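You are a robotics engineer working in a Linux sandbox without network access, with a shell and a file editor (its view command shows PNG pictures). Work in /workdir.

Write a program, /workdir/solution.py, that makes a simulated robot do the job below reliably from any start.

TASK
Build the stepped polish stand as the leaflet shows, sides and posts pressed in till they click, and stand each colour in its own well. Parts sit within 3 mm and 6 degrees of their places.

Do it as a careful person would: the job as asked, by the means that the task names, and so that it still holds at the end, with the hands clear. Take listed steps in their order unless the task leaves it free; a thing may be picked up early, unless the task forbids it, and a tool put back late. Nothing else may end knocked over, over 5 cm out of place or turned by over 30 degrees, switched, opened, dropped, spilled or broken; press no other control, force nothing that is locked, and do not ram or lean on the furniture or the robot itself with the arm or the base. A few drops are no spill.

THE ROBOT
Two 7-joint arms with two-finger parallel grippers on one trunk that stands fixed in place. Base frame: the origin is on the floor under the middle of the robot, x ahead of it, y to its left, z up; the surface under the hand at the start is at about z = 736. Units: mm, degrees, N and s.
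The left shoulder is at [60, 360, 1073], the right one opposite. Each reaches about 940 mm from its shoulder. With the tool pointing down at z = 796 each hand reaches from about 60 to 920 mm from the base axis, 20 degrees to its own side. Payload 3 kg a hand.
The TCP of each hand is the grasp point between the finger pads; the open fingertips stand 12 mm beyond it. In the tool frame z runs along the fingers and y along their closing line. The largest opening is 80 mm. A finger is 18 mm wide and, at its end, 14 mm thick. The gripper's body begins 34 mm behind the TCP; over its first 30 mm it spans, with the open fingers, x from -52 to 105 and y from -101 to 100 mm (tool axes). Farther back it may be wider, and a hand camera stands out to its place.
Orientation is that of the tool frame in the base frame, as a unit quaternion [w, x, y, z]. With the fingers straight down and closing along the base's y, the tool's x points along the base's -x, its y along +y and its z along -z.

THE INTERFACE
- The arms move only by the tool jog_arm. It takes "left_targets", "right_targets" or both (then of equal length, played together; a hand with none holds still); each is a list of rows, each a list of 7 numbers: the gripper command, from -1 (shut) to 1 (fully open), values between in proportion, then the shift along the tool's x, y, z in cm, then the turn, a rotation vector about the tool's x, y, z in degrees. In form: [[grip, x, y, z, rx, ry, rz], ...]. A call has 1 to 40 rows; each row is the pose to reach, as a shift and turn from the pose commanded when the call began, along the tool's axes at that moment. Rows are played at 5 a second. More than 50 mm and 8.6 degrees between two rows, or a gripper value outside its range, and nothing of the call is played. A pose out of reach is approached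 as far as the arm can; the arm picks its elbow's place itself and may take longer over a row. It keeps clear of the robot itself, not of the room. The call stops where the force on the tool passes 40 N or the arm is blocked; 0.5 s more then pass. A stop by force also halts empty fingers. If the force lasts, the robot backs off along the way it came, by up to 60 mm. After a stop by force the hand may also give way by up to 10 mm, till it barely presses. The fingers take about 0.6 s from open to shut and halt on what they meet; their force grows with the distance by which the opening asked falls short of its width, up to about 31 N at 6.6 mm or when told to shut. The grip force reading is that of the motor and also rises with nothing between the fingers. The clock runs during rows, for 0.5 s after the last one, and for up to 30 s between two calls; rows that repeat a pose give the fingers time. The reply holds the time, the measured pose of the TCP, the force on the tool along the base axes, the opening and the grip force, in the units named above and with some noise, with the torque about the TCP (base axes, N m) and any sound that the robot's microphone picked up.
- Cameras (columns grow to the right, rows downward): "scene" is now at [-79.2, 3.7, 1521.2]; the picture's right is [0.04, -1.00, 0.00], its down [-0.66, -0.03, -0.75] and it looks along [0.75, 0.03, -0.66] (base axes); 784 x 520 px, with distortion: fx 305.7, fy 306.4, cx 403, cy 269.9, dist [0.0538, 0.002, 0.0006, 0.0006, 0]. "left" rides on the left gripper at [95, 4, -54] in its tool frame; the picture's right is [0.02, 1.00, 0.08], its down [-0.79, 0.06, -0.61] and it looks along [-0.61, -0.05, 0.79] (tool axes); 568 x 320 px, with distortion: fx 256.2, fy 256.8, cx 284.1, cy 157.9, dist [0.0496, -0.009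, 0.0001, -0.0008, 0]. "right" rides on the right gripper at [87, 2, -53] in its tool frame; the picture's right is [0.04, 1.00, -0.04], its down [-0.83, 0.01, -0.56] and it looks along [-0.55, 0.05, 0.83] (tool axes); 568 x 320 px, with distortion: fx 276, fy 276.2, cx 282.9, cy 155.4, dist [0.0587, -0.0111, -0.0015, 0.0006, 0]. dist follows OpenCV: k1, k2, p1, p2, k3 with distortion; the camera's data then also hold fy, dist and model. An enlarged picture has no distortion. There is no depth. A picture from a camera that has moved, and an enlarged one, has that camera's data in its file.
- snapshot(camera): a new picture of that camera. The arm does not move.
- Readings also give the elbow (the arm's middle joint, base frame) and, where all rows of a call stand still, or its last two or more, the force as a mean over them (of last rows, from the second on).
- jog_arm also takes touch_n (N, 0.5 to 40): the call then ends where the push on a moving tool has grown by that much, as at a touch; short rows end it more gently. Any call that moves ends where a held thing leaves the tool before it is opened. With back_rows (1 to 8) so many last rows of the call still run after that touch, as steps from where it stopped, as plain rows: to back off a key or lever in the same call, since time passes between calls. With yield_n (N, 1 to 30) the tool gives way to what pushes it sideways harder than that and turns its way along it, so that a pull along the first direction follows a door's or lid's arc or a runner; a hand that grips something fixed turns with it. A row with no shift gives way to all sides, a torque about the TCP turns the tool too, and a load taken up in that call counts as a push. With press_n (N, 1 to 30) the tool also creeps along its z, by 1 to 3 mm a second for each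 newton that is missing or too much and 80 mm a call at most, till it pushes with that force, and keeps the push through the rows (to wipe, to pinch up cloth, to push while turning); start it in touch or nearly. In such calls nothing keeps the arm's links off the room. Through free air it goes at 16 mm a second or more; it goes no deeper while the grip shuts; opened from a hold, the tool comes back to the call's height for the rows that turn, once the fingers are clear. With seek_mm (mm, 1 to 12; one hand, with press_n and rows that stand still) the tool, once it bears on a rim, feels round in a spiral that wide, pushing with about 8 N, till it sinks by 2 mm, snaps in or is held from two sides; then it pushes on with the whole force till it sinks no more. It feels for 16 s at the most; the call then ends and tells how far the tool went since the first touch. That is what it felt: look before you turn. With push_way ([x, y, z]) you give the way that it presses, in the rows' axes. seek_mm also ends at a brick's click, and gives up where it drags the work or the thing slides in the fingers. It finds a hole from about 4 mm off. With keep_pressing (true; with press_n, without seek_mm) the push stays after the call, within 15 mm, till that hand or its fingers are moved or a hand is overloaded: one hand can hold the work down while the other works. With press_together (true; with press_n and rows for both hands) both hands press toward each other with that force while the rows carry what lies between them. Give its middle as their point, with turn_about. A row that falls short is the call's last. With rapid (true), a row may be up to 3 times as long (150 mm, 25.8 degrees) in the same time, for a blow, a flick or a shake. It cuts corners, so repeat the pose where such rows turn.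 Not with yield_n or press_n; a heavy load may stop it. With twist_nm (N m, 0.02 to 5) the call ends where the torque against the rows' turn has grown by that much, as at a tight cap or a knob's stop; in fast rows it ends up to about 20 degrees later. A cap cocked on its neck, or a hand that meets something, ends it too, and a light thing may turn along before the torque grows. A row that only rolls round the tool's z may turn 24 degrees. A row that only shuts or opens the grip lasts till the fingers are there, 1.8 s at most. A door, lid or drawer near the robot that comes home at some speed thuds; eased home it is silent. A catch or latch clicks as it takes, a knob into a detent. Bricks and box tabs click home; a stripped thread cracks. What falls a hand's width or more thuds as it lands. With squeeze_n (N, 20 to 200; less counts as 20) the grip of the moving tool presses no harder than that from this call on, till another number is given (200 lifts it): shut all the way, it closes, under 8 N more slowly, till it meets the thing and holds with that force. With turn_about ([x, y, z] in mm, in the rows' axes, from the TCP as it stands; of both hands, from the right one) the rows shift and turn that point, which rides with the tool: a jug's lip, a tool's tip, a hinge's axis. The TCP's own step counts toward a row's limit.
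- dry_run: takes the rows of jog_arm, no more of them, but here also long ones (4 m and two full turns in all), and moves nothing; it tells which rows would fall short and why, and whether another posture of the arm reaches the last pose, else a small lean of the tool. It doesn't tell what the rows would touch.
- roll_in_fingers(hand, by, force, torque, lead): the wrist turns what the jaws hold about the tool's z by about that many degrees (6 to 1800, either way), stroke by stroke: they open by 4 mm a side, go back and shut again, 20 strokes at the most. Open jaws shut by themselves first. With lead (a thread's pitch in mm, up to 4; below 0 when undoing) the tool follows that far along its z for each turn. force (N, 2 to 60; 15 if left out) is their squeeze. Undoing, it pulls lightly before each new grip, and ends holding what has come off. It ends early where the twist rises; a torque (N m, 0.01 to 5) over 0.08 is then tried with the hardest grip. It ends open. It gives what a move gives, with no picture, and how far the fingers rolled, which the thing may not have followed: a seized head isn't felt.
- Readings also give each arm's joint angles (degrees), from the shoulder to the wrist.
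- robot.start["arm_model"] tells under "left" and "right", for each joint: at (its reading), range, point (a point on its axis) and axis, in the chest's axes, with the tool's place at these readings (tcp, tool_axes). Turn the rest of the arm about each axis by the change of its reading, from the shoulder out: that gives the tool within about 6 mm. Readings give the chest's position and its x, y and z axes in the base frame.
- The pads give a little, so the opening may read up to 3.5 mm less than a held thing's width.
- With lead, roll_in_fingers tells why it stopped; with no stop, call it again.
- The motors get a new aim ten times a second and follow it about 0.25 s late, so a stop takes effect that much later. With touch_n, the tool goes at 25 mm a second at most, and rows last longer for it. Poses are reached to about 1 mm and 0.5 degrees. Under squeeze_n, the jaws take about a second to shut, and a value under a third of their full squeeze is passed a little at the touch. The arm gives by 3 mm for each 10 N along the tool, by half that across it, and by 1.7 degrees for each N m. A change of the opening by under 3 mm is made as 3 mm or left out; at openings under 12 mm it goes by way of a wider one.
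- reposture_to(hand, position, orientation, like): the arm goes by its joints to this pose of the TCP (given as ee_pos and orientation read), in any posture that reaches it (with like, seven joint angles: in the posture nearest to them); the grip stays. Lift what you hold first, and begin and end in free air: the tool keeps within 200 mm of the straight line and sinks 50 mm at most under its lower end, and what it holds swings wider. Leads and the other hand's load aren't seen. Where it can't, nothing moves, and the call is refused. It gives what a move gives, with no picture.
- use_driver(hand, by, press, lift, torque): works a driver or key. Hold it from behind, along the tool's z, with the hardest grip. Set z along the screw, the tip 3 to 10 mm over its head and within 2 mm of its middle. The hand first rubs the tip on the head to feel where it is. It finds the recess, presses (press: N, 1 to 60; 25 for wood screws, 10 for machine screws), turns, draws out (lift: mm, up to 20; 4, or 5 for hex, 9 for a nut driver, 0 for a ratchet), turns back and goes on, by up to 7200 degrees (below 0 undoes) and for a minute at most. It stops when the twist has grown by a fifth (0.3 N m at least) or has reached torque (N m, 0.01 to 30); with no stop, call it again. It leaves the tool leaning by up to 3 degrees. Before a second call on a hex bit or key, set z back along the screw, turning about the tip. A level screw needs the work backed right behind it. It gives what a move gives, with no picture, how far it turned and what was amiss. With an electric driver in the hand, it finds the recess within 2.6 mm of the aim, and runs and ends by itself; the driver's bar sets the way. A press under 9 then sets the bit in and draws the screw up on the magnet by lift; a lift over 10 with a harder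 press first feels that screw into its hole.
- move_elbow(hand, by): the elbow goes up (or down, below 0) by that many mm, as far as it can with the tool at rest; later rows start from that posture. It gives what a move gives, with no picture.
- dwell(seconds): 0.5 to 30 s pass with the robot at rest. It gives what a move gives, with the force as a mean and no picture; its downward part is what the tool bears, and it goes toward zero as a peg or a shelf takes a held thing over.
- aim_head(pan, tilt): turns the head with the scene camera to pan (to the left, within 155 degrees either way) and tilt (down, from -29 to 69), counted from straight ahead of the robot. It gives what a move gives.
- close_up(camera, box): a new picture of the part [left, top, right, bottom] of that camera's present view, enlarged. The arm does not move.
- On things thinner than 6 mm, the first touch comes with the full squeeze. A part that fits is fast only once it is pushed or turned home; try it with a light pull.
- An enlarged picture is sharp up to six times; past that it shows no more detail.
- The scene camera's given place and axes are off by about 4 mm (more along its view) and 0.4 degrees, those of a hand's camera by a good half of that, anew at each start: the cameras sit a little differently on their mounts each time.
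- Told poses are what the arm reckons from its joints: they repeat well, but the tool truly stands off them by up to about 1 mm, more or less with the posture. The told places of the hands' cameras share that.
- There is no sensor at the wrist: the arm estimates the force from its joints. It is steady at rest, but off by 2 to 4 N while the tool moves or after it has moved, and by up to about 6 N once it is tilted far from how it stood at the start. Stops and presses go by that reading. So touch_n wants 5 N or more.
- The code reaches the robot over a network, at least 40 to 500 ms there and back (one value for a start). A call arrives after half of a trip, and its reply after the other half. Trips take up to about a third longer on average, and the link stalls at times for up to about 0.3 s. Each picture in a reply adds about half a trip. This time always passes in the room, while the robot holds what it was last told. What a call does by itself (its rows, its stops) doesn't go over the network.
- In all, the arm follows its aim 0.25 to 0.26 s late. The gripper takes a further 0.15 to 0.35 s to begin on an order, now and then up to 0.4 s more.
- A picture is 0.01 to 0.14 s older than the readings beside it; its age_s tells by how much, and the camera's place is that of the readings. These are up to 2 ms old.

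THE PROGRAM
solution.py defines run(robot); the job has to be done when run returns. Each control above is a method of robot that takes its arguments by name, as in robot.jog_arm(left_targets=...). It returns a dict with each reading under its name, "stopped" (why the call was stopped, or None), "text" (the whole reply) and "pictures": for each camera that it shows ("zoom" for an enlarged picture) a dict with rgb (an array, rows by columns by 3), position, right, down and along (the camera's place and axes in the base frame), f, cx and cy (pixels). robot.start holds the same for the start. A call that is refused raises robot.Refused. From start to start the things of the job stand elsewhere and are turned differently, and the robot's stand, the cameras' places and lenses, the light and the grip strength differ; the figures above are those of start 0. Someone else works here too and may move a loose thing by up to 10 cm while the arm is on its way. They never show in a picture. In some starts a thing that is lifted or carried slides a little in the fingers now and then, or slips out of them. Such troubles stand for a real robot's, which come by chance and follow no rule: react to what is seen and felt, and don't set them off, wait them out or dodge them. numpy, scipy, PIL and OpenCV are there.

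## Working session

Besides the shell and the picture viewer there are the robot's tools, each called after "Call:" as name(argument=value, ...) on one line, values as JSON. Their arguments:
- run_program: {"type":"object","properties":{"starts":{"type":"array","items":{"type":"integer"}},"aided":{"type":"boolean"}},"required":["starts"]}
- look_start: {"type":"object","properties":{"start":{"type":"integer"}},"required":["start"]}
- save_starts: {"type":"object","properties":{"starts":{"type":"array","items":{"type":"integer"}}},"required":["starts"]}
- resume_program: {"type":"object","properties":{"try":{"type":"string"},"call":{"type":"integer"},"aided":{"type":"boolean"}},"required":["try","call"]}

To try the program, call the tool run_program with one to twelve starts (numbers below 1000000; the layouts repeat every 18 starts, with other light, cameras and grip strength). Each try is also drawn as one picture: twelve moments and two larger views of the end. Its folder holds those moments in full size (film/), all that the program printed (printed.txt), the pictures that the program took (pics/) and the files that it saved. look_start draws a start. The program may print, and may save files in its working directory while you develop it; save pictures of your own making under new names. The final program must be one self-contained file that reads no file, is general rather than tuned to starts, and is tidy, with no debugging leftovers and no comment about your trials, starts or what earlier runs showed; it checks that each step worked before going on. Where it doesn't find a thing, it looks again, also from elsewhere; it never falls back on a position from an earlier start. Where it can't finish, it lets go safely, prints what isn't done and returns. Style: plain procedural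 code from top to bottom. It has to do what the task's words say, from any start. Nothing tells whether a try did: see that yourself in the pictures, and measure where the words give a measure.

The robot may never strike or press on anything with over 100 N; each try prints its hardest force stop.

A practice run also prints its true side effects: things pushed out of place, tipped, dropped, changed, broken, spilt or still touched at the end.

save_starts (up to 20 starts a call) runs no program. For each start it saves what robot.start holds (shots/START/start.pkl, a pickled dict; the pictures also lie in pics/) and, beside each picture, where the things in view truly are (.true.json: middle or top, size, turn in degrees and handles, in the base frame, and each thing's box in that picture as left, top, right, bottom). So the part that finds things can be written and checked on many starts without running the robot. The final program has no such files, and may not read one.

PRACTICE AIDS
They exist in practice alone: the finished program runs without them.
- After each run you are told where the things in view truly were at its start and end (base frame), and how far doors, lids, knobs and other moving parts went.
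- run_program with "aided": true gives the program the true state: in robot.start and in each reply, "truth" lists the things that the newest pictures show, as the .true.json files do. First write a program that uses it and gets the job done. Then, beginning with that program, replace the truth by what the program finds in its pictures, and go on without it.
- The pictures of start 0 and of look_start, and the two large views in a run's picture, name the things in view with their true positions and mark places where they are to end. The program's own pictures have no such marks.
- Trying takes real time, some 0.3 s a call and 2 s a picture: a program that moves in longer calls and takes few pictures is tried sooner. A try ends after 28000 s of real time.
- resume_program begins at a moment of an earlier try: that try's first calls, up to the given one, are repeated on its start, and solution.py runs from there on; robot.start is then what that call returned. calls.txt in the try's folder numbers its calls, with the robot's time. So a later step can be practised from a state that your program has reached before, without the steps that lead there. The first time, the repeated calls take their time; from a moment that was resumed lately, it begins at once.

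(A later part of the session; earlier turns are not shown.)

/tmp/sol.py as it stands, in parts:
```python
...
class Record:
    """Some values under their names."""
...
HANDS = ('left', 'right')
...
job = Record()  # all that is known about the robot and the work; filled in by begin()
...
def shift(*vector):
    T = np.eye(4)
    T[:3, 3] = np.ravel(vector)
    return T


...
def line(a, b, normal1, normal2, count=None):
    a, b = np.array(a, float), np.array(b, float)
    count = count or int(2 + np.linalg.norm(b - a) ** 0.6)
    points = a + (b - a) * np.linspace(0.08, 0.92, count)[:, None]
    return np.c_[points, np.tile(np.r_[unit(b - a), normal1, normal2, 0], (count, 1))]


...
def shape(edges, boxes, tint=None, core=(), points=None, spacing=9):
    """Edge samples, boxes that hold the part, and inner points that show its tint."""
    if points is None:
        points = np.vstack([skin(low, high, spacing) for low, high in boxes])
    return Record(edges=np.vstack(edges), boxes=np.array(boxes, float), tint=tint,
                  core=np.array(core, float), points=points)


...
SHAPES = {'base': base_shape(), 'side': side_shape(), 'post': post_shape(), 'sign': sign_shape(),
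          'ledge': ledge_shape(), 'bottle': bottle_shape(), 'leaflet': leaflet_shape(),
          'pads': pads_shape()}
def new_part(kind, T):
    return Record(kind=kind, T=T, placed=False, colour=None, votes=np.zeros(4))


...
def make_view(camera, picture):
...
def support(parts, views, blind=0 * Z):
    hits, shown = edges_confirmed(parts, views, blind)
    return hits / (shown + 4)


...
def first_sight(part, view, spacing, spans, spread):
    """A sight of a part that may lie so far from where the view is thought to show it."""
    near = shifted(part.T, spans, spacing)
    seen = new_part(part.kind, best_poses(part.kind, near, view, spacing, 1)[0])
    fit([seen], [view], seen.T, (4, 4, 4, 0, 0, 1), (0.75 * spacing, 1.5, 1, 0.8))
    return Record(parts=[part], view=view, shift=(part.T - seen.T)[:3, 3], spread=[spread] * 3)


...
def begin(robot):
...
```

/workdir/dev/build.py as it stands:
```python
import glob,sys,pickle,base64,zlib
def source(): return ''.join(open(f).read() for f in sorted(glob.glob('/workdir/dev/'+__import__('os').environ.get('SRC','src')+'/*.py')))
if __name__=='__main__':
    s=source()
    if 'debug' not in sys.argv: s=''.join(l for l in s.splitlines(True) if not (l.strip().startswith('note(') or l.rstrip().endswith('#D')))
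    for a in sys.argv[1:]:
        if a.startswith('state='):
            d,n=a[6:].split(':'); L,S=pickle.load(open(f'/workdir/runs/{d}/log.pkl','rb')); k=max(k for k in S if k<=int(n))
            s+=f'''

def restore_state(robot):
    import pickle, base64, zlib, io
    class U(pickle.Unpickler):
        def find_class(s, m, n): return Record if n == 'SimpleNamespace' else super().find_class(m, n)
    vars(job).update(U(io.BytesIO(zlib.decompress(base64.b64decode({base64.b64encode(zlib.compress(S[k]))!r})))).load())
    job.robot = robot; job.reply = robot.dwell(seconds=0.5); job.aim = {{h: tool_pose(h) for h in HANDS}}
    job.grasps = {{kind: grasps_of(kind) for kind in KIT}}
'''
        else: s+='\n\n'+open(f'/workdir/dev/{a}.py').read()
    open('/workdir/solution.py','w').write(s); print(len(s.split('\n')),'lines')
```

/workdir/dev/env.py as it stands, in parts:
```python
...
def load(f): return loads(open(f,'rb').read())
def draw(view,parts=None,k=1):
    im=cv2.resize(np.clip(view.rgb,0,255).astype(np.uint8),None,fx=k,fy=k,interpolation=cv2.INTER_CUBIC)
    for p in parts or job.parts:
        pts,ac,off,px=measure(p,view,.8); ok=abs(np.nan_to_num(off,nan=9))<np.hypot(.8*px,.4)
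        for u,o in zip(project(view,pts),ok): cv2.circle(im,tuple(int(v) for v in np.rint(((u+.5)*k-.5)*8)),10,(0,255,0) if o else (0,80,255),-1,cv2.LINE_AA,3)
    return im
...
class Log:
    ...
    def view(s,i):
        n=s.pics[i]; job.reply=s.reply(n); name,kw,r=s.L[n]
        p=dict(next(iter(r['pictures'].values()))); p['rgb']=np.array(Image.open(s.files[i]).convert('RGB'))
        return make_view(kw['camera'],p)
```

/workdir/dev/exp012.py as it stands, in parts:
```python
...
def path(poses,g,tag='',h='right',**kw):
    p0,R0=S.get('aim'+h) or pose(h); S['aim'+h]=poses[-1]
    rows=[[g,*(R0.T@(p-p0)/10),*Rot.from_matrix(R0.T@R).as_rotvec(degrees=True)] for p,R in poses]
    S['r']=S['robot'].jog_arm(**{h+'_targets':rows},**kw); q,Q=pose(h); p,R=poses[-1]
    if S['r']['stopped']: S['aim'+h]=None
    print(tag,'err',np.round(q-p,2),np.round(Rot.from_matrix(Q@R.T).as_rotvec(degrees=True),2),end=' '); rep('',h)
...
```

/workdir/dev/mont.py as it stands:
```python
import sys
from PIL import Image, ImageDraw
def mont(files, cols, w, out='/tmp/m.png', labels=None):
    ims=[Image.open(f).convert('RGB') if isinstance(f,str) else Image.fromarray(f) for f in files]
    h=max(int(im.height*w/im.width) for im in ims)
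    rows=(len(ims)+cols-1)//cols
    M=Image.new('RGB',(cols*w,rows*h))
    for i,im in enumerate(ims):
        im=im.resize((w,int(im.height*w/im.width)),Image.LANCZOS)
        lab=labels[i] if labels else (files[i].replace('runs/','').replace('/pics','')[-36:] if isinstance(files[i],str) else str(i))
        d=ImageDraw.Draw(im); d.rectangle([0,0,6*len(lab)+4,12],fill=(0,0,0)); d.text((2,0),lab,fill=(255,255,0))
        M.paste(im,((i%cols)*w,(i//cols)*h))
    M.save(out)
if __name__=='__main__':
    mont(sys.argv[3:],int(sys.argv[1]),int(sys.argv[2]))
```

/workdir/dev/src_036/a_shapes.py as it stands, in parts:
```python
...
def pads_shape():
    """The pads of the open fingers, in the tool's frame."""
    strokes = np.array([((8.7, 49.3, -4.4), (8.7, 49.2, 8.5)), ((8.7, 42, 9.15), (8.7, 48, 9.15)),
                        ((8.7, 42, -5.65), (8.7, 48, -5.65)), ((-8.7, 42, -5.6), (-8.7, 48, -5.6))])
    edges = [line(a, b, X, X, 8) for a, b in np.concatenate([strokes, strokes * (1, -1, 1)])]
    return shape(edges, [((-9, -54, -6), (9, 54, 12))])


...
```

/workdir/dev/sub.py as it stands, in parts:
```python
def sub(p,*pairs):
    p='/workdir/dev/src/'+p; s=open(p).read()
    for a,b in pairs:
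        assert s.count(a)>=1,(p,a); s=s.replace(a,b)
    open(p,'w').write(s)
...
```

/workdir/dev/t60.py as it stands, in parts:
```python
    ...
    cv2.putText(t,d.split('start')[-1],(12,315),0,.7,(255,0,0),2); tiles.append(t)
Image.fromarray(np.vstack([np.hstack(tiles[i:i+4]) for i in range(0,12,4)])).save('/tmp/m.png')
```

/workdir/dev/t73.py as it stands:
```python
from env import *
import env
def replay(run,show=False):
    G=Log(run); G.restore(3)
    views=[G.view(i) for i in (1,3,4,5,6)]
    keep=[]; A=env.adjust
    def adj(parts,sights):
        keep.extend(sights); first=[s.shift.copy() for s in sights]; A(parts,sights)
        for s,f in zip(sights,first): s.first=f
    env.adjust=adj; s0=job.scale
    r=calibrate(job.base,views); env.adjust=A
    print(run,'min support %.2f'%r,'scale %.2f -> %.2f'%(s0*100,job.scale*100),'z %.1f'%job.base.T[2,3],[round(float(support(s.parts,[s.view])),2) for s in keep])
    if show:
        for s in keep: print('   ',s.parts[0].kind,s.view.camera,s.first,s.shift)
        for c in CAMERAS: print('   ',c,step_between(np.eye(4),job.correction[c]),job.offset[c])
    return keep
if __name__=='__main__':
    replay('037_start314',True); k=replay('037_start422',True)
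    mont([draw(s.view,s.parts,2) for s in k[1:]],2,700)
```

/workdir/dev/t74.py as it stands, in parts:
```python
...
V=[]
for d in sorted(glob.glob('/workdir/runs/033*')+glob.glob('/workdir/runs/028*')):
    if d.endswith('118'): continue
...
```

```bash
cd /workdir/dev && sed -n 1,140p src/a_shapes.py
```

```text
"""Build the stepped polish stand and stand each bottle in the well that the leaflet gives it.

Every part is found by matching a model of its edges to the pictures. It is looked at again
before it is gripped, once more in the fingers above its place, and after it is let go.
Lengths are in mm and angles in degrees; poses are 4 x 4 matrices in the robot's base frame.
A part's own frame has its origin in the middle of its underside, x towards the back of the
finished stand and y towards its left.
"""
import itertools

import cv2
import numpy as np
from scipy.linalg import block_diag
from scipy.ndimage import distance_transform_edt
from scipy.optimize import linear_sum_assignment
from scipy.spatial.transform import Rotation


class Record:
    """Some values under their names."""

    def __init__(self, **values):
        vars(self).update(values)


X, Y, Z = np.eye(3)
HANDS = ('left', 'right')
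CAMERAS = ('scene',) + HANDS
job = Record()  # all that is known about the robot and the work; filled in by begin()


# ---------------------------------------------------------------- poses

def shift(*vector):
    T = np.eye(4)
    T[:3, 3] = np.ravel(vector)
    return T


def turn(axis, degrees=1.0):
    T = np.eye(4)
    T[:3, :3] = cv2.Rodrigues(np.radians(np.asarray(axis, float) * degrees))[0]
    return T


def inverse(T):
    return np.linalg.inv(T)


def apply(T, points):
    return points @ T[:3, :3].T + T[:3, 3]


def from_step(step):
    """The pose for a shift and a rotation vector, six numbers in all."""
    return shift(step[:3]) @ turn(step[3:])


def step_between(A, B):
    """The shift and the rotation vector that lead from pose A to pose B, in A's axes."""
    T = inverse(A) @ B
    return np.r_[T[:3, 3], Rotation.from_matrix(T[:3, :3]).as_rotvec(degrees=True)]


def apart(A, B):
    """The distance and the angle between two poses."""
    step = step_between(A, B)
    return np.linalg.norm(step[:3]), np.linalg.norm(step[3:])


def unit(v):
    return v / np.maximum(np.sqrt((v * v).sum(-1, keepdims=True)), 1e-9)


def bearing(v):
    return np.degrees(np.arctan2(v[1], v[0]))


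def wrapped(degrees):
    return (degrees + 180) % 360 - 180


def grid(*axes):
    return np.stack(np.meshgrid(*axes, indexing='ij'), -1).reshape(-1, len(axes)).astype(float)


# ---------------------------------------------------------------- the parts' shapes
# Sizes are those of the kit's design; job.scale is the measured size of the kit on the table.
# An edge sample holds a point, the edge's direction, the normals of the two faces that meet
# there and, for the outline of a round surface, its radius round that point.

STEPS = ((-47, 26), (0, 56), (47, 86))  # a side's steps: middle and height
BASE_TOP, SEAT_FLOOR = 20, 8
GROOVE_X, GROOVE_Y, SOCKET_X, SOCKET_Y = -14, 100, 74, 70
POST_TOP, FORK_FLOOR = 185, 167.5
LEDGE_TOP, WELL_FLOOR = 14, 4
WELLS_Y = (63, 21, -21, -63)
CAP_TOP = 76
SYMMETRY = {'side': 1, 'post': 2, 'sign': 1, 'ledge': 2, 'bottle': 24}  # about the upright


def line(a, b, normal1, normal2, count=None):
    a, b = np.array(a, float), np.array(b, float)
    count = count or int(2 + np.linalg.norm(b - a) ** 0.6)
    points = a + (b - a) * np.linspace(0.08, 0.92, count)[:, None]
    return np.c_[points, np.tile(np.r_[unit(b - a), normal1, normal2, 0], (count, 1))]


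def rectangle(x0, x1, y0, y1, z, face=Z, outward=1):
    """The four edges of a level face, or with outward = -1 of a hole in it."""
    return [line((x0, y0, z), (x1, y0, z), face, -outward * Y),
            line((x0, y1, z), (x1, y1, z), face, outward * Y),
            line((x0, y0, z), (x0, y1, z), face, -outward * X),
            line((x1, y0, z), (x1, y1, z), face, outward * X)]


def uprights(x, facing, half, z0, z1):
    return [line((x, s * half, z0), (x, s * half, z1), facing * X, s * Y) for s in (-1, 1)]


def ring(y, z, radius, count, outward=0, upward=1):
    """A level circle on a surface that faces so much outward and upward."""
    angle = np.arange(count) * 2 * np.pi / count
    out = np.c_[np.cos(angle), np.sin(angle), 0 * angle]
    normal = unit(outward * out + upward * Z)
    return np.c_[(0, y, z) + radius * out, np.cross(Z, out), normal, normal, 0 * angle]


def flanks(x, heights, radii, count):
    """The two outlines of an upright cone."""
    return [np.linspace(*(np.r_[x, 0, z, Z, Z, Z, s * r] for z, r in zip(heights, radii)), count)
            for s in (-1, 1)]


def skin(low, high, spacing):
    """Points on the faces of a box."""
    points = grid(*(np.linspace(a, b, int((b - a) / spacing) + 2) for a, b in zip(low, high)))
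    return points[(np.isclose(points, low) | np.isclose(points, high)).any(1)]
```

```bash
cd /workdir/dev && sed -n 1,330p src/b_vision.py
```

```text
# ---------------------------------------------------------------- pictures

DIRECTIONS = 12  # bins for the direction of an edge in a picture


def camera_pose(picture):
    T = shift(picture['position'])
    axes = np.c_[picture['right'], picture['down'], picture['along']]
    T[:3, :3] = Rotation.from_matrix(axes).as_matrix()
    return T


def tool_pose(hand):
    w, x, y, z = job.reply[hand + '_orientation']
    T = shift(job.reply[hand + '_ee_pos'] + job.offset[hand])
    T[:3, :3] = Rotation.from_quat([x, y, z, w]).as_matrix()
    return T


def finger_gap(hand):
    return job.reply[hand + '_finger_gap']


def arm_boxes(hand, camera):
    """What of an arm may stand in a camera's view, as poses with their boxes."""
    tool, boxes = tool_pose(hand), hand_boxes(hand, finger_gap(hand))
    wrist = wrist_of(hand, tool)[1]
    x, y, z = job.reply[hand + '_elbow'] - wrist
    forearm = shift(wrist) @ turn(Z, bearing((x, y))) @ turn(Y, -bearing((np.hypot(x, y), z)))
    sleeve = np.array([((-55, -65, -60), (np.linalg.norm((x, y, z)) + 55, 65, 60))])
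    return [(tool, boxes[FINGERS])] if hand == camera else [(tool, boxes), (forearm, sleeve)]


def make_view(camera, picture):
    rgb = np.asarray(picture['rgb'], np.float32)
    hands = arm_boxes('left', camera) + arm_boxes('right', camera)
    return Record(camera=camera, rgb=rgb, image=cv2.GaussianBlur(rgb, (0, 0), 0.9),
                  T=shift(job.offset[camera]) @ camera_pose(picture) @ job.correction[camera],
                  focal=(picture['f'], picture.get('fy', picture['f'])),
                  centre=(picture['cx'] - 0.5, picture['cy'] - 0.5), dist=picture.get('dist'),
                  size=np.array(rgb.shape[1::-1]), hands=hands, edge_distance=None)


def project(view, points):
    """The pixels of points; those behind the camera land far outside the picture."""
    d = (points - view.T[:3, 3]) @ view.T[:3, :3]
    depth = np.maximum(d[..., 2], 1e-3)
    x, y = np.clip(d[..., 0] / depth, -2, 2), np.clip(d[..., 1] / depth, -2, 2)
    if view.dist is not None:
        k1, k2, p1, p2, k3 = view.dist
        r2 = np.minimum(x * x + y * y, 3)
        gain = 1 + r2 * (k1 + r2 * (k2 + r2 * k3))
        x, y = (x * gain + 2 * p1 * x * y + p2 * (r2 + 2 * x * x),
                y * gain + p1 * (r2 + 2 * y * y) + 2 * p2 * x * y)
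    return np.stack([x, y], -1) * view.focal + view.centre


def in_picture(view, pixels, border=3):
    return ((pixels > border) & (pixels < view.size - 1 - border)).all(-1)


def cells(view, pixels):
    """Row and column indices for pixels."""
    index = np.clip(np.rint(pixels), 0, view.size - 1).astype(int)
    return index[..., 1], index[..., 0]


def snapshot(camera):
    return make_view(camera, job.robot.snapshot(camera=camera)['pictures'][camera])


def close_up(wide, points):
    """A new picture of that part of an unenlarged view in which the points lie."""
    pixels = np.clip(project(wide, points), 0, wide.size)
    low, high = pixels.min(0), pixels.max(0)
    half = np.clip(((high - low) / wide.size).max(), 1 / 6, 1) * wide.size / 2
    middle = np.clip((low + high) / 2, half, wide.size - half)
    box = np.rint(np.r_[middle - half, middle + half]).astype(int).tolist()
    reply = job.robot.close_up(camera=wide.camera, box=box)
    return make_view(wide.camera, reply['pictures']['zoom'])


def balanced(view):
    """The picture without its colour cast, which is judged by its greyer pixels."""
    pixels = view.rgb[::4, ::4].reshape(-1, 3) + 1
    pixels = pixels[pixels.mean(1) > np.percentile(pixels.mean(1), 20) - 1]
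    cast = np.ones(3)
    for _ in range(3):
        tinge = np.log(pixels / cast).std(1)
        grey = pixels[tinge <= np.percentile(tinge, 40)]
        cast = np.median(grey / grey.mean(1, keepdims=True), 0)
    return cv2.GaussianBlur((view.rgb / cast).astype(np.float32), (0, 0), 0.8)


def tint_mask(view, tint):
    """The pixels of that tint; 'odd' ones are those that differ from their surroundings."""
    if tint == 'odd':
        around = cv2.medianBlur(np.uint8(view.rgb), 75)
        return abs(np.log((view.image + 10) / (around + 10.0))).max(-1) > 0.16
    hue, saturation, value = cv2.split(cv2.cvtColor(balanced(view), cv2.COLOR_RGB2HSV))
    middle, width = {'wood': (36, 22), 'pink': (335, 24)}[tint]
    lenience = np.where(view.image[..., 0] > 245, 2.4, 1)  # glare bleaches and shifts a colour
    return ((abs(wrapped(hue - middle)) < lenience * width) & (lenience * saturation > 0.24)
            & (value > 18))


def edge_distance(view):
    """For each direction, every pixel's distance to the nearest edge that runs that way."""
    if view.edge_distance is None:
        lifted = np.sqrt((view.image + 8) * 255)
        gx, gy = (cv2.Sobel(lifted, cv2.CV_32F, *order) for order in ((1, 0), (0, 1)))
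        channel = (gx * gx + gy * gy).argmax(2)[..., None]
        gx, gy = (np.take_along_axis(g, channel, 2)[..., 0] for g in (gx, gy))
        least = max(14, 3 * np.percentile(np.hypot(gx, gy), 35))
        edges = cv2.Canny(gx.astype(np.int16), gy.astype(np.int16), least, 1.5 * least,
                          L2gradient=True) > 0
        direction = np.degrees(np.arctan2(gx, -gy))
        maps = []
        for k in range(DIRECTIONS):
            alike = abs(wrapped(2 * direction - 360 * k / DIRECTIONS)) < 400 / DIRECTIONS
            maps.append(cv2.distanceTransform(np.uint8(~(edges & alike)), cv2.DIST_L2, 3))
        view.edge_distance = np.array(maps)
    return view.edge_distance


# ---------------------------------------------------------------- matching shapes to pictures

def outline(kind, poses, view, every=1):
    """The edge samples of a shape at each pose: points, directions, and which face the camera."""
    edges, size = SHAPES[kind].edges[::every], size_of(kind)
    R, origin = poses[:, :3, :3], poses[:, None, :3, 3]
    sight = unit((view.T[:3, 3] - origin) @ R - edges[:, :3] * size)
    points = (edges[:, :3] + edges[:, 12:] * unit(np.cross(edges[:, 3:6], sight))) * size
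    facing = np.maximum((sight * edges[:, 6:9]).sum(-1), (sight * edges[:, 9:12]).sum(-1)) > 0.06
    facing = (facing | (edges[:, 12] != 0)) & (abs((sight * edges[:, 3:6]).sum(-1)) < 0.99)
    back = R.transpose(0, 2, 1)
    return points @ back + origin, edges[:, 3:6] @ back, facing


def hidden(points, view, part):
    """Which of a part's points lie behind a hand, another part or the part itself."""
    blocks = view.hands + [(p.T, boxes_of(p.kind)) for p in job.parts
                           if p is not part and not p.kind == part.kind == 'base']
    if part.kind in ('side', 'post'):
        blocks.append((part.T, boxes_of(part.kind) + [[0.4], [-0.4]]))
    result = np.zeros(len(points), bool)
    for T, boxes in blocks:
        eye = apply(inverse(T), view.T[:3, 3])
        rays = apply(inverse(T), points) - eye + 1e-9
        reach = (boxes[:, :, None] - eye) / rays
        enter, leave = reach.min(1).max(-1), reach.max(1).min(-1)
        short = 1 - 2 / np.linalg.norm(rays, axis=1)
        result |= ((enter < leave) & (enter > 0) & (enter < short)).any(0)
    return result


def likeness(kind, poses, view, slack, every=1):
    """For each pose, the share of the shape's edges that the picture has within slack mm."""
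    result = []
    for batch in np.array_split(poses, len(poses) // 1500 + 1):
        points, along, facing = outline(kind, batch, view, every)
        pixels = project(view, points)
        run = project(view, points + along) - pixels
        way = np.rint(np.arctan2(run[..., 1], run[..., 0]) * DIRECTIONS / np.pi).astype(int)
        off = edge_distance(view)[(way % DIRECTIONS, *cells(view, pixels))]
        allowed = 1.5 + slack * view.focal[0] / np.linalg.norm(points - view.T[:3, 3], axis=-1)
        match = np.where(in_picture(view, pixels), np.clip(1 - (off / allowed) ** 2, 0, 1), 0.3)
        result.append((match * facing).sum(1) / np.maximum(facing.sum(1), 1))
    return np.concatenate(result)


def measure(part, view, reach):
    """How far the picture's edges lie from the part's visible edge samples, across them.

    Gives the samples, the directions across, the offsets in mm (nan where the picture has no
    edge within reach) and the size of a pixel at each sample.
    """
    points, along, facing = (a[0] for a in outline(part.kind, part.T[None], view))
    seen = facing & in_picture(view, project(view, points))
    seen[seen] = ~hidden(points[seen], view, part)
    points, along = points[seen], along[seen]
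    across = unit(np.cross(along, points - view.T[:3, 3]))
    pixel = (points - view.T[:3, 3]) @ view.T[:3, 2] / view.focal[0]
    if not len(points):
        return points, across, pixel, pixel
    width = np.maximum(reach / pixel, 2)[:, None]
    steps = np.arange(-int(width.max()) - 2, int(width.max()) + 2.1, 0.5)
    probes = points[:, None] + (across * pixel[:, None])[:, None] * steps[:, None]
    profile = 0
    for side in (-1, 0, 1):
        at = project(view, probes + side * (along * pixel[:, None])[:, None]).astype(np.float32)
        profile += cv2.remap(view.image, at, None, cv2.INTER_CUBIC, None, cv2.BORDER_REPLICATE) / 3
    profile *= np.sqrt(64 / (abs(profile).mean(1, keepdims=True) + 8))
    slope = np.linalg.norm(profile[:, 2:] - profile[:, :-2], axis=2)
    before, here, after, steps = slope[:, :-2], slope[:, 1:-1], slope[:, 2:], steps[2:-2]
    peaks = (here > before) & (here >= after) & (here > 3) & (abs(steps) <= width)
    merit = peaks * np.sqrt(here) * np.exp(-(steps / width) ** 2)
    best = np.arange(len(points)), merit.argmax(1)
    bend = np.minimum(before[best] - 2 * here[best] + after[best], -1e-6)
    offset = (steps[best[1]] + 0.25 * (before[best] - after[best]) / bend) * pixel
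    return points, across, np.where(peaks.any(1), offset, np.nan), pixel


def weighted_edges(part, view, reach):
    """The edges that were found, each weighted by how sharp and how credible it is."""
    points, across, offset, pixel = measure(part, view, reach)
    weight = 1 / np.hypot(1.2 * pixel, 0.3) / np.hypot(1, offset / np.hypot(0.5 * pixel, reach / 4))
    found = np.isfinite(offset)
    return points[found], (across * weight[:, None])[found], (offset * weight)[found]


def step_effect(frame, points, across):
    """How a step in that frame moves the points across their edges."""
    moments = np.radians(np.cross(points - frame[:3, 3], across))
    return np.c_[across @ frame[:3, :3], moments @ frame[:3, :3]]


def edges_confirmed(parts, views, blind=0 * Z):
    """How many of the parts' edge samples the pictures confirm, and how many they could show.

    A sample counts the less, the more its edge lies across the blind direction.
    """
    hits = shown = 0
    for part, view in itertools.product(parts, views):
        _, across, offset, pixel = measure(part, view, 0.8)
        weight = np.sqrt(1.001 - (across @ blind) ** 2)
        hits += weight[abs(np.nan_to_num(offset, nan=9)) < np.hypot(0.8 * pixel, 0.4)].sum()
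        shown += weight.sum()
    return hits, shown


def support(parts, views, blind=0 * Z):
    hits, shown = edges_confirmed(parts, views, blind)
    return hits / (shown + 4)


def refuted(parts, views, share=0.5):
    """Whether clearly less than that share of the parts' visible edges is in the pictures."""
    hits, shown = edges_confirmed(parts, views)
    return hits + 4 < share * shown


def fit(parts, views, frame, spread, reaches=(3, 2, 1.2, 0.8, 0.8)):
    """Move the parts as one until their edges lie on those of the pictures; gives the support.

    spread tells how far they may well be off, as a step in the given frame.
    """
    starts, step, spread = [part.T for part in parts], np.zeros(6), np.array(spread, float)
    for reach in reaches:
        A, b = [np.eye(6)], [-step]
        for part, view in itertools.product(parts, views):
            points, across, offset = weighted_edges(part, view, reach)
            A.append(step_effect(frame, points, across) * spread)
            b.append(offset)
        step += np.linalg.lstsq(np.vstack(A), np.concatenate(b), rcond=None)[0]
        for part, start in zip(parts, starts):
            part.T = frame @ from_step(step * spread) @ inverse(frame) @ start
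    return support(parts, views)


def fit_on_mat(parts, views, reaches=(3, 2, 1.2, 0.8, 0.8), rise=0.0):
    middle = points_of(parts[0].kind, parts[0].T).mean(0)
    return fit(parts, views, shift(middle), (3, 3, rise, 0, 0, 5), reaches)


def carry_along(parts, T):
    """Give the first of the parts that pose; the others go with it."""
    change = T @ inverse(parts[0].T)
    for part in parts:
        part.T = change @ part.T


def refit(parts, views, rise=0.0):
    """Fit known parts anew, as one; they may stand some millimetres off. Gives the support."""
    kind, known, results = parts[0].kind, parts[0].T, []
    near = shifted(known, (7.5, 7.5, 0), 1.5)
    others = (T for view in views if in_picture(view, project(view, points_of(kind, known))).any()
              for T in best_poses(kind, near, view, 1.2, 3))
    for start in itertools.chain([known], others):
        carry_along(parts, start)
        score = fit_on_mat(parts, views, rise=rise)
        results.append((score - 0.01 * apart(known, parts[0].T)[0], parts[0].T))
        if score > 0.85:
            break
    score, T = max(results, key=lambda result: result[0])
    carry_along(parts, T)
    return score


def is_gone(part, views):
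    """Whether a loose part has left its place; the head's camera follows a small, clear shift."""
    known = part.T
    score, gone = refit([part], views), refuted([part], views)
    if views[0].camera in HANDS or score < 0.7 or apart(known, part.T)[0] < 2.5:
        part.T = known
    if gone or part.T is not known: note('   weak' if gone else '   follow', part.kind, known[:3, 3], score, (part.T - known)[:3, 3])  #D
    return gone


def shifted(T, spans, spacing):
    """The pose, shifted to all points of a grid that spans so far each way."""
    offsets = grid(*(np.arange(-span, span + 0.1, spacing) for span in spans))
    poses = np.tile(T, (len(offsets), 1, 1))
    poses[:, :3, 3] += offsets
    return poses


def adjust(parts, sights):
    """Refine the stand's pose, the kit's size and the errors of cameras and arms, all at once.

    parts are those of the stand, the base first. A sight holds a view, the parts that it shows,
    and the shift that it alone needs to match them, with that shift's spread. job.doubt is the
    covariance of all the values, and is carried on from one call to the next.
    """
    base, count = parts[0], len(job.doubt)
    spread = block_diag(np.linalg.cholesky(job.doubt), *(np.diag(s.spread) for s in sights))
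    total = np.concatenate([np.zeros(count)] + [s.shift / s.spread for s in sights])
    for sight in sights:
        sight.view.T = shift(sight.shift) @ sight.view.T
    for reach in (1.5, 1.5, 1.2, 0.8, 0.8):
        A, b = [np.eye(len(total))], [-total]
        for i, sight in enumerate(sights):
            edges = [weighted_edges(part, sight.view, reach) for part in sight.parts]
            points, across, offset = map(np.concatenate, zip(*edges))
            c, rows = 7 + 9 * CAMERAS.index(sight.view.camera), np.zeros((len(points), len(total)))
            if sight.parts[0] is base:
                rows[:, :6] = step_effect(base.T, points, across)
                rows[:, 6] = ((points - base.T[:3, 3]) * across).sum(1)
```

```bash
cd /workdir/dev && sed -n 330,370p src/b_vision.py; grep -n "def calibrate" -A45 src/*.py | cut -d- -f3- | head -70; grep -n "def best_poses" -A22 src/b_vision.py
```

```text
                rows[:, 6] = ((points - base.T[:3, 3]) * across).sum(1)
                rows[:, c + 6:c + 9] = -across
            rows[:, c:c + 6] = -step_effect(sight.view.T, points, across)
            rows[:, count + 3 * i:count + 3 * i + 3] = -across
            A.append(rows @ spread)
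            b.append(offset)
        A = np.vstack(A)
        step = np.linalg.solve(A.T @ A, A.T @ np.concatenate(b))
        total += step
        step = spread @ step
        carry_along(parts, base.T @ from_step(step[:6]))
        job.scale *= 1 + step[6]
        for part in parts:
            part.T = shift(step[6] * (part.T - base.T)[:3, 3]) @ part.T
        errors = dict(zip(CAMERAS, step[7:count].reshape(-1, 9)))
        for camera, error in errors.items():
            job.correction[camera] = job.correction[camera] @ from_step(error[:6])
            job.offset[camera] = job.offset[camera] + error[6:]
            if camera in HANDS:
                job.aim[camera] = shift(error[6:]) @ job.aim[camera]
        for sight, own in zip(sights, step[count:].reshape(-1, 3)):
            error, sight.shift = errors[sight.view.camera], sight.shift + own
            sight.view.T = shift(own + error[6:]) @ sight.view.T @ from_step(error[:6])
    job.doubt = (spread @ np.linalg.solve(A.T @ A, spread.T))[:count, :count]


def first_sight(part, view, spacing, spans, spread):
    """A sight of a part that may lie so far from where the view is thought to show it."""
    near = shifted(part.T, spans, spacing)
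    seen = new_part(part.kind, best_poses(part.kind, near, view, spacing, 1)[0])
    fit([seen], [view], seen.T, (4, 4, 4, 0, 0, 1), (0.75 * spacing, 1.5, 1, 0.8))
    return Record(parts=[part], view=view, shift=(part.T - seen.T)[:3, 3], spread=[spread] * 3)


def calibrate(base, views):
    """Calibrate on views of the base; a hand's camera is also matched to its own finger pads."""
    head = [4, 4, 9, 0.6, 0.6, 0.6, 0.01, 0.01, 0.01]
    hand = [2.2, 2.2, 3.5, 0.25, 0.25, 0.25, 0.6, 0.6, 0.6]
    job.doubt = np.diag(np.square([50, 50, 30, 0.001, 0.001, 10, 0.05] + head + hand + hand))
    sights = [first_sight(base, view, 5, (75, 75, 25), 0.3) for view in views]
    for view in views:
src/b_vision.py:364:def calibrate(base, views):
    """Calibrate on views of the base; a hand's camera is also matched to its own finger pads."""
    head = [4, 4, 9, 0.6, 0.6, 0.6, 0.01, 0.01, 0.01]
    hand = [2.2, 2.2, 3.5, 0.25, 0.25, 0.25, 0.6, 0.6, 0.6]
    job.doubt = np.diag(np.square([50, 50, 30, 0.001, 0.001, 10, 0.05] + head + hand + hand))
    sights = [first_sight(base, view, 5, (75, 75, 25), 0.3) for view in views]
    for view in views:
        if view.camera in HANDS:
            mount = job.mount[view.camera] @ job.correction[view.camera]
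            in_tool = Record(**dict(vars(view), T=mount, hands=[]))
            sights.append(first_sight(new_part('pads', np.eye(4)), in_tool, 1.3, (9, 9, 9), 0.3))
    adjust([base], sights)
    return min(support([base], [view]) for view in views)


# ---------------------------------------------------------------- finding parts on the mat

CELL = 6
SPACE = np.arange(-270, 250, CELL), np.arange(-540, 540, CELL), np.arange(-8, 200, CELL)
TURNS = {'side': 30000, 'post': 6000, 'sign': 30000, 'ledge': 15000, 'bottle': 300}


def tinted_poses(kind, view, spots, rests):
    """The poses, of all rests at all spots, at which the picture has the part's tint."""
    tint, poses = SHAPES[kind].tint, []
    core = SHAPES[kind].core * size_of(kind) if tint != 'odd' else ()
    mask = tint and tint_mask(view, tint)
    for rest in rests:
        left, misses = spots, np.zeros(len(spots))
        for point in core:
            pixels = project(view, left + apply(rest, point))
            misses = misses + ~(mask[cells(view, pixels)] & in_picture(view, pixels))
            left, misses = left[misses <= len(core) / 4], misses[misses <= len(core) / 4]
        batch = np.tile(rest, (len(left), 1, 1))
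        batch[:, :3, 3] += left
        poses.append(batch)
    return np.concatenate(poses)


def best_poses(kind, poses, view, slack, count):
    """The poses that match the picture best."""
    every = max(1, len(SHAPES[kind].edges) // 45)
    if len(poses) > 3000:
        poses = poses[np.argsort(-likeness(kind, poses, view, slack, every))[:3000]]
    return distinct(poses[np.argsort(-likeness(kind, poses, view, slack))], 2 * slack, count)

403:def best_poses(kind, poses, view, slack, count):
404-    """The poses that match the picture best."""
405-    every = max(1, len(SHAPES[kind].edges) // 45)
406-    if len(poses) > 3000:
407-        poses = poses[np.argsort(-likeness(kind, poses, view, slack, every))[:3000]]
408-    return distinct(poses[np.argsort(-likeness(kind, poses, view, slack))], 2 * slack, count)
409-
410-
411-def overlaps(part):
412-    points = points_of(part.kind, part.T)
413-    return any(gap_to(boxes_of(other.kind), apply(inverse(other.T), points)) < -3.5
414-               or gap_to(boxes_of(other.kind), apply(inverse(other.T), points.mean(0)[None])) < 2
415-               for other in job.parts if other is not part)
416-
417-
418-def free_spots(xs, ys):
419-    """A grid of places on the table or the base, given in the mat's frame, that no part covers."""
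420-    spots = apply(job.mat, grid(xs, ys, [0]))
421-    for part in job.parts:
422-        if part is job.base:
423-            spots[covered(part, spots + 4 * Z)] += BASE_TOP * job.scale * Z
424-        else:
425-            spots = spots[~covered(part, spots + 4 * Z)]
```

```bash
cd /workdir/dev && export OMP_NUM_THREADS=1 && cat > /tmp/e.py <<'E'
import sys; sys.path.insert(0,'/workdir/dev')
from sub import *
sub('a_shapes.py',('''    """The pads of the open fingers, in the tool's frame."""
    strokes = np.array([((8.7, 49.3, -4.4), (8.7, 49.2, 8.5)), ((8.7, 42, 9.15), (8.7, 48, 9.15)),
                        ((8.7, 42, -5.65), (8.7, 48, -5.65)), ((-8.7, 42, -5.6), (-8.7, 48, -5.6))])
''','''    """The tips of the open fingers with their pads, in the tool's frame."""
    strokes = np.array([((8.7, 49.3, -4.4), (8.7, 49.2, 8.5)), ((8.7, 42, 9.15), (8.7, 48, 9.15)),
                        ((8.7, 42, -5.65), (8.7, 48, -5.65)), ((-8.7, 42, -5.6), (-8.7, 48, -5.6)),
                        ((8.7, 54.1, -4), (8.7, 54.1, 8)), ((8.7, 56.9, -8), (8.7, 59.6, -12)),
                        ((8.7, 46, -8), (8.7, 41.7, -12))])
'''))
E
python3 /tmp/e.py; grep -n "def begin" -A28 src/*.py | cut -d- -f3-; cat env.py
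```

```text
src/d_survey.py:220:def begin(robot):
    vars(job).clear()
    job.robot, job.reply, job.pan = robot, robot.start, robot.start['head pan, tilt'][0]
    job.correction = {camera: np.eye(4) for camera in CAMERAS}
    job.offset = {camera: np.zeros(3) for camera in CAMERAS}
    job.aim = {hand: tool_pose(hand) for hand in HANDS}
    job.opening = {hand: 80.0 for hand in HANDS}
    job.mount = {hand: inverse(tool_pose(hand)) @ camera_pose(robot.start['pictures'][hand])
                 for hand in HANDS}
    job.parts, job.tried, job.attempts, job.scale, job.clicked = [], [], [], 1.0, False
    job.held = job.way_back = job.base = job.grasps = None
    job.random, job.steps = np.random.default_rng(0), leaflet_steps()
    job.slots = sum(job.steps, [])
    job.floor = 940  # nothing on the table is taller; the table itself once the parts are known
import sys,pickle,time; sys.path.insert(0,'/workdir/dev')
from build import source
open('/tmp/sol.py','w').write(source())
exec(compile(source(),'/tmp/sol.py','exec'),globals())
from mont import mont
np.set_printoptions(precision=2,suppress=True,linewidth=200)
def note(*a): print(*[np.round(x,2) if isinstance(x,(float,np.ndarray,np.floating)) else x for x in a])
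import io
class _U(pickle.Unpickler):
    def find_class(s,m,n): return Record if n=='SimpleNamespace' else super().find_class(m,n)
def loads(b): return _U(io.BytesIO(b)).load()
def load(f): return loads(open(f,'rb').read())
def draw(view,parts=None,k=1):
    im=cv2.resize(np.clip(view.rgb,0,255).astype(np.uint8),None,fx=k,fy=k,interpolation=cv2.INTER_CUBIC)
    for p in parts or job.parts:
        pts,ac,off,px=measure(p,view,.8); ok=abs(np.nan_to_num(off,nan=9))<np.hypot(.8*px,.4)
        for u,o in zip(project(view,pts),ok): cv2.circle(im,tuple(int(v) for v in np.rint(((u+.5)*k-.5)*8)),10,(0,255,0) if o else (0,80,255),-1,cv2.LINE_AA,3)
    return im
def xya(T): return np.r_[T[:3,3],bearing(T[:3,0])]
import glob
from PIL import Image
class Log:
    "a logged run: Log(dir).view(i) gives the view of the i-th picture call"
    def __init__(s,d):
        d='/workdir/runs/'+d; s.L,s.S=load(d+'/log.pkl'); s.files=[f for f in sorted(glob.glob(d+'/pics/*.png')) if '/000_' not in f]
        s.pics=[i for i,l in enumerate(s.L) if i and l[2].get('pictures')]; s.d=d
        s.files.sort(key=lambda f:int(f.split('/')[-1].split('_')[0]))
        s.start=s.L[0][2]; s.Refused=Exception
    def reply(s,n): return next(l[2] for l in s.L[n::-1] if 'left_ee_pos' in l[2])
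    def restore(s,i):
        import io
        n=s.pics[i]; job.offset={c:np.zeros(3) for c in CAMERAS}; job.random=np.random.default_rng(0); vars(job).update(loads(s.S[n])); job.reply=s.reply(n)
    def view(s,i):
        n=s.pics[i]; job.reply=s.reply(n); name,kw,r=s.L[n]
        p=dict(next(iter(r['pictures'].values()))); p['rgb']=np.array(Image.open(s.files[i]).convert('RGB'))
        return make_view(kw['camera'],p)
```

```bash
cd /workdir/dev && export OMP_NUM_THREADS=1 && cat > t75.py <<'E'
from env import *
import env
new=SHAPES['pads']
strokes = np.array([((8.7, 49.3, -4.4), (8.7, 49.2, 8.5)), ((8.7, 42, 9.15), (8.7, 48, 9.15)),((8.7, 42, -5.65), (8.7, 48, -5.65)), ((-8.7, 42, -5.6), (-8.7, 48, -5.6))])
old=shape([line(a, b, X, X, 8) for a, b in np.concatenate([strokes, strokes * (1, -1, 1)])], [((-9, -54, -6), (9, 54, 12))])
R=[]
for d in sorted(glob.glob('/workdir/shots/*')):
    st=load(d+'/start.pkl'); begin(Record(start=st))
    for h in HANDS:
        v=make_view(h,st['pictures'][h]); row=[]
        for m in (old,new):
            SHAPES['pads']=m
            iv=Record(**dict(vars(v),T=job.mount[h],hands=[])); p=new_part('pads',np.eye(4))
            s=first_sight(p,iv,1.3,(9,9,9),.3); iv.T=shift(s.shift)@iv.T; v.edge_distance=iv.edge_distance
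            row+=list(s.shift)+[support([p],[iv])]
        R.append(row); row=np.array(row)
        if np.linalg.norm(row[:3]-row[4:7])>1.2 or row[7]<.6: print(d.split('/')[-1],h,row)
R=np.array(R); print(len(R),R.mean(0),R.std(0),np.median(R[:,4:7]-R[:,:3],0),abs(R).max(0))
E
time python3 t75.py
```

```text
2011 right [-0.22 -0.69  4.88  0.91 -3.52  0.99  6.1   0.61]
2016 left [-6.87 -4.14  4.67  0.89 -3.14 -1.91  1.96  0.92]
2017 right [-1.27  3.3   0.15  0.63  2.43  1.4  -1.84  0.88]
2032 left [-6.2   2.55  4.72  0.86 -2.55  0.49  2.3   0.9 ]
2054 left [-3.67  2.71  2.19  0.9   0.19  0.6   0.18  0.83]
6 right [-5.64  2.04  2.86  0.77 -1.8  -0.72  0.16  0.77]
999996 right [ 3.75  7.57  0.26  0.77 -2.64 -1.73  4.39  0.9 ]
168 [-0.72 -0.26 -0.07  0.9  -0.58 -0.34 -0.16  0.92] [2.05 1.61 2.37 0.04 1.92 1.38 2.34 0.04] [ 0.11  0.01 -0.07] [6.87 7.57 6.66 0.94 5.17 4.01 6.61 0.97]
real	0m28.544s
user	0m28.281s
sys	0m0.257s
```

```bash
cd /workdir/dev && export OMP_NUM_THREADS=1 && cat > t76.py <<'E'
from t73 import *
replay('037_start422',True); replay('037_start314',True)
for d in sorted(glob.glob('/workdir/runs/028*')+glob.glob('/workdir/runs/033*')):
    if d.endswith('118'): continue
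    replay(d.split('/')[-1])
E
time python3 t76.py
```

```text
037_start422 min support 0.93 scale 92.00 -> 91.89 z 744.1 [0.99, 0.99, 0.93, 0.96, 0.97, 0.76, 0.8, 0.94, 0.93]
    base scene [-2.78 -1.33  2.67] [0.02 0.01 0.01]
    base left [-11.37  -4.    10.56] [ 0.22 -0.09  0.22]
    base left [-20.33  -8.7    6.31] [-0.21 -0.01 -0.07]
    base right [-16.59  -4.24  -1.56] [-0.18  0.02 -0.09]
    base right [-9.66 -5.39 -0.55] [ 0.15  0.07 -0.07]
    pads left [ 2.93 -1.88 -7.36] [-0.21 -0.16  0.08]
    pads left [ 4.89 -0.79 -8.76] [-0.21 -0.17 -0.01]
    pads right [-0.78 -1.69  0.54] [ 0.17  0.03 -0.09]
    pads right [-0.83 -1.7   0.58] [ 0.14  0.04 -0.06]
    scene [ 0.54 -3.54  9.28  0.3   0.02 -0.09] [0. 0. 0.]
    left [-2.18  2.31 -8.45  0.45  0.23  0.12] [ 0.03 -0.4   0.61]
    right [-2.13 -0.22  1.85 -0.26  0.03  0.07] [-0.11  0.37 -0.64]
037_start314 min support 0.94 scale 93.50 -> 92.75 z 743.5 [0.99, 0.99, 0.94, 0.98, 0.99, 0.91, 0.91, 0.92, 0.9]
    base scene [ 1.87  0.94 -1.61] [0.01 0.01 0.  ]
    base left [10.29 11.48  6.04] [0.06 0.06 0.11]
    base left [8.08 8.64 5.55] [ 0.03 -0.1  -0.04]
    base right [10.02 13.85  3.16] [-0.11 -0.02 -0.03]
    base right [9.47 7.28 2.75] [ 0.01  0.05 -0.05]
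    pads left [-1.03  0.84 -1.73] [-0.09  0.05  0.  ]
    pads left [-1.    0.92 -1.72] [-0.09  0.1   0.01]
    pads right [-0.21 -2.48  0.23] [ 0.09 -0.05 -0.02]
    pads right [-0.23 -2.41  0.21] [ 0.04  0.   -0.03]
    scene [-0.39 -1.38  2.85 -0.57  0.29  0.03] [0. 0. 0.]
    left [ 1.94  2.19 -1.27  0.18 -0.4  -0.07] [ 0.37 -0.14  0.3 ]
    right [-2.45 -0.49  0.62 -0.13 -0.07  0.02] [-0.39  0.12 -0.32]
028_start109 min support 0.94 scale 96.50 -> 96.88 z 752.3 [0.99, 0.99, 0.96, 0.99, 0.94, 0.94, 0.91, 0.94, 0.92]
028_start111 min support 0.94 scale 99.50 -> 99.89 z 752.3 [0.99, 0.99, 0.96, 0.99, 0.94, 0.93, 0.9, 0.93, 0.91]
028_start114 min support 0.90 scale 95.00 -> 96.45 z 739.8 [0.99, 0.99, 0.9, 0.99, 0.96, 0.94, 0.93, 0.95, 0.92]
028_start115 min support 0.95 scale 98.00 -> 96.32 z 749.2 [0.99, 0.99, 0.95, 0.99, 0.97, 0.94, 0.92, 0.93, 0.9]
028_start116 min support 0.85 scale 93.50 -> 92.75 z 743.8 [0.99, 0.99, 0.92, 0.85, 0.94, 0.91, 0.91, 0.91, 0.87]
028_start120 min support 0.91 scale 96.50 -> 93.99 z 755.0 [0.99, 0.98, 0.96, 0.99, 0.91, 0.92, 0.94, 0.95, 0.92]
028_start124 min support 0.92 scale 99.50 -> 98.34 z 746.4 [0.99, 0.99, 0.92, 0.99, 0.95, 0.91, 0.9, 0.94, 0.94]
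033_start198 min support 0.93 scale 92.00 -> 93.16 z 742.4 [0.99, 0.99, 0.97, 0.97, 0.93, 0.91, 0.93, 0.94, 0.95]
033_start200 min support 0.96 scale 96.50 -> 94.89 z 750.7 [0.99, 0.99, 0.97, 0.99, 0.96, 0.85, 0.93, 0.95, 0.92]
033_start202 min support 0.91 scale 95.00 -> 94.31 z 746.0 [0.99, 0.99, 0.91, 0.99, 0.94, 0.92, 0.92, 0.93, 0.92]
033_start203 min support 0.94 scale 96.50 -> 97.64 z 747.8 [0.99, 0.99, 0.96, 0.99, 0.94, 0.92, 0.91, 0.93, 0.91]
033_start204 min support 0.93 scale 95.00 -> 96.67 z 739.8 [0.99, 0.99, 0.94, 0.99, 0.93, 0.94, 0.94, 0.95, 0.91]
033_start206 min support 0.91 scale 93.50 -> 93.03 z 742.6 [0.99, 0.99, 0.91, 0.94, 0.97, 0.91, 0.91, 0.92, 0.85]
033_start207 min support 0.94 scale 98.00 -> 95.87 z 754.1 [0.99, 0.99, 0.94, 0.99, 0.96, 0.92, 0.93, 0.93, 0.94]
033_start209 min support 0.94 scale 98.00 -> 98.45 z 744.3 [0.99, 0.98, 0.96, 0.97, 0.94, 0.95, 0.93, 0.79, 0.83]
033_start211 min support 0.92 scale 96.50 -> 96.53 z 747.2 [0.99, 0.99, 0.92, 0.99, 0.93, 0.91, 0.91, 0.9, 0.88]
033_start212 min support 0.93 scale 93.50 -> 94.95 z 745.6 [0.99, 0.99, 0.93, 0.99, 0.98, 0.9, 0.91, 0.93, 0.9]
033_start213 min support 0.94 scale 96.50 -> 97.33 z 738.4 [0.99, 0.99, 0.96, 0.99, 0.94, 0.93, 0.95, 0.95, 0.89]
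033_start215 min support 0.92 scale 98.00 -> 97.92 z 747.3 [0.99, 0.99, 0.96, 0.98, 0.92, 0.95, 0.95, 0.93, 0.94]
real	0m48.652s
user	0m47.648s
sys	0m1.052s
```

```bash
cd /workdir/dev && export OMP_NUM_THREADS=1 && cat > t77.py <<'E'
from t73 import *
k=replay('037_start422',True)
ims=[]
for s in k[5:7]:
    im=draw(s.view,s.parts,3); ims.append(im[im.shape[0]*55//100:])
    ims.append(cv2.resize(np.uint8(s.view.rgb),None,fx=3,fy=3,interpolation=cv2.INTER_CUBIC)[im.shape[0]*55//100:])
Image.fromarray(np.vstack(ims)).save('/tmp/m.png')
print(job.mount['left'])
E
python3 t77.py | tail -5
```

```text
    right [-2.13 -0.22  1.85 -0.26  0.03  0.07] [-0.11  0.37 -0.64]
[[ -0.01  -0.84  -0.54  86.9 ]
 [  1.     0.03  -0.06  -5.7 ]
 [  0.07  -0.54   0.84 -46.8 ]
 [  0.     0.     0.     1.  ]]
```

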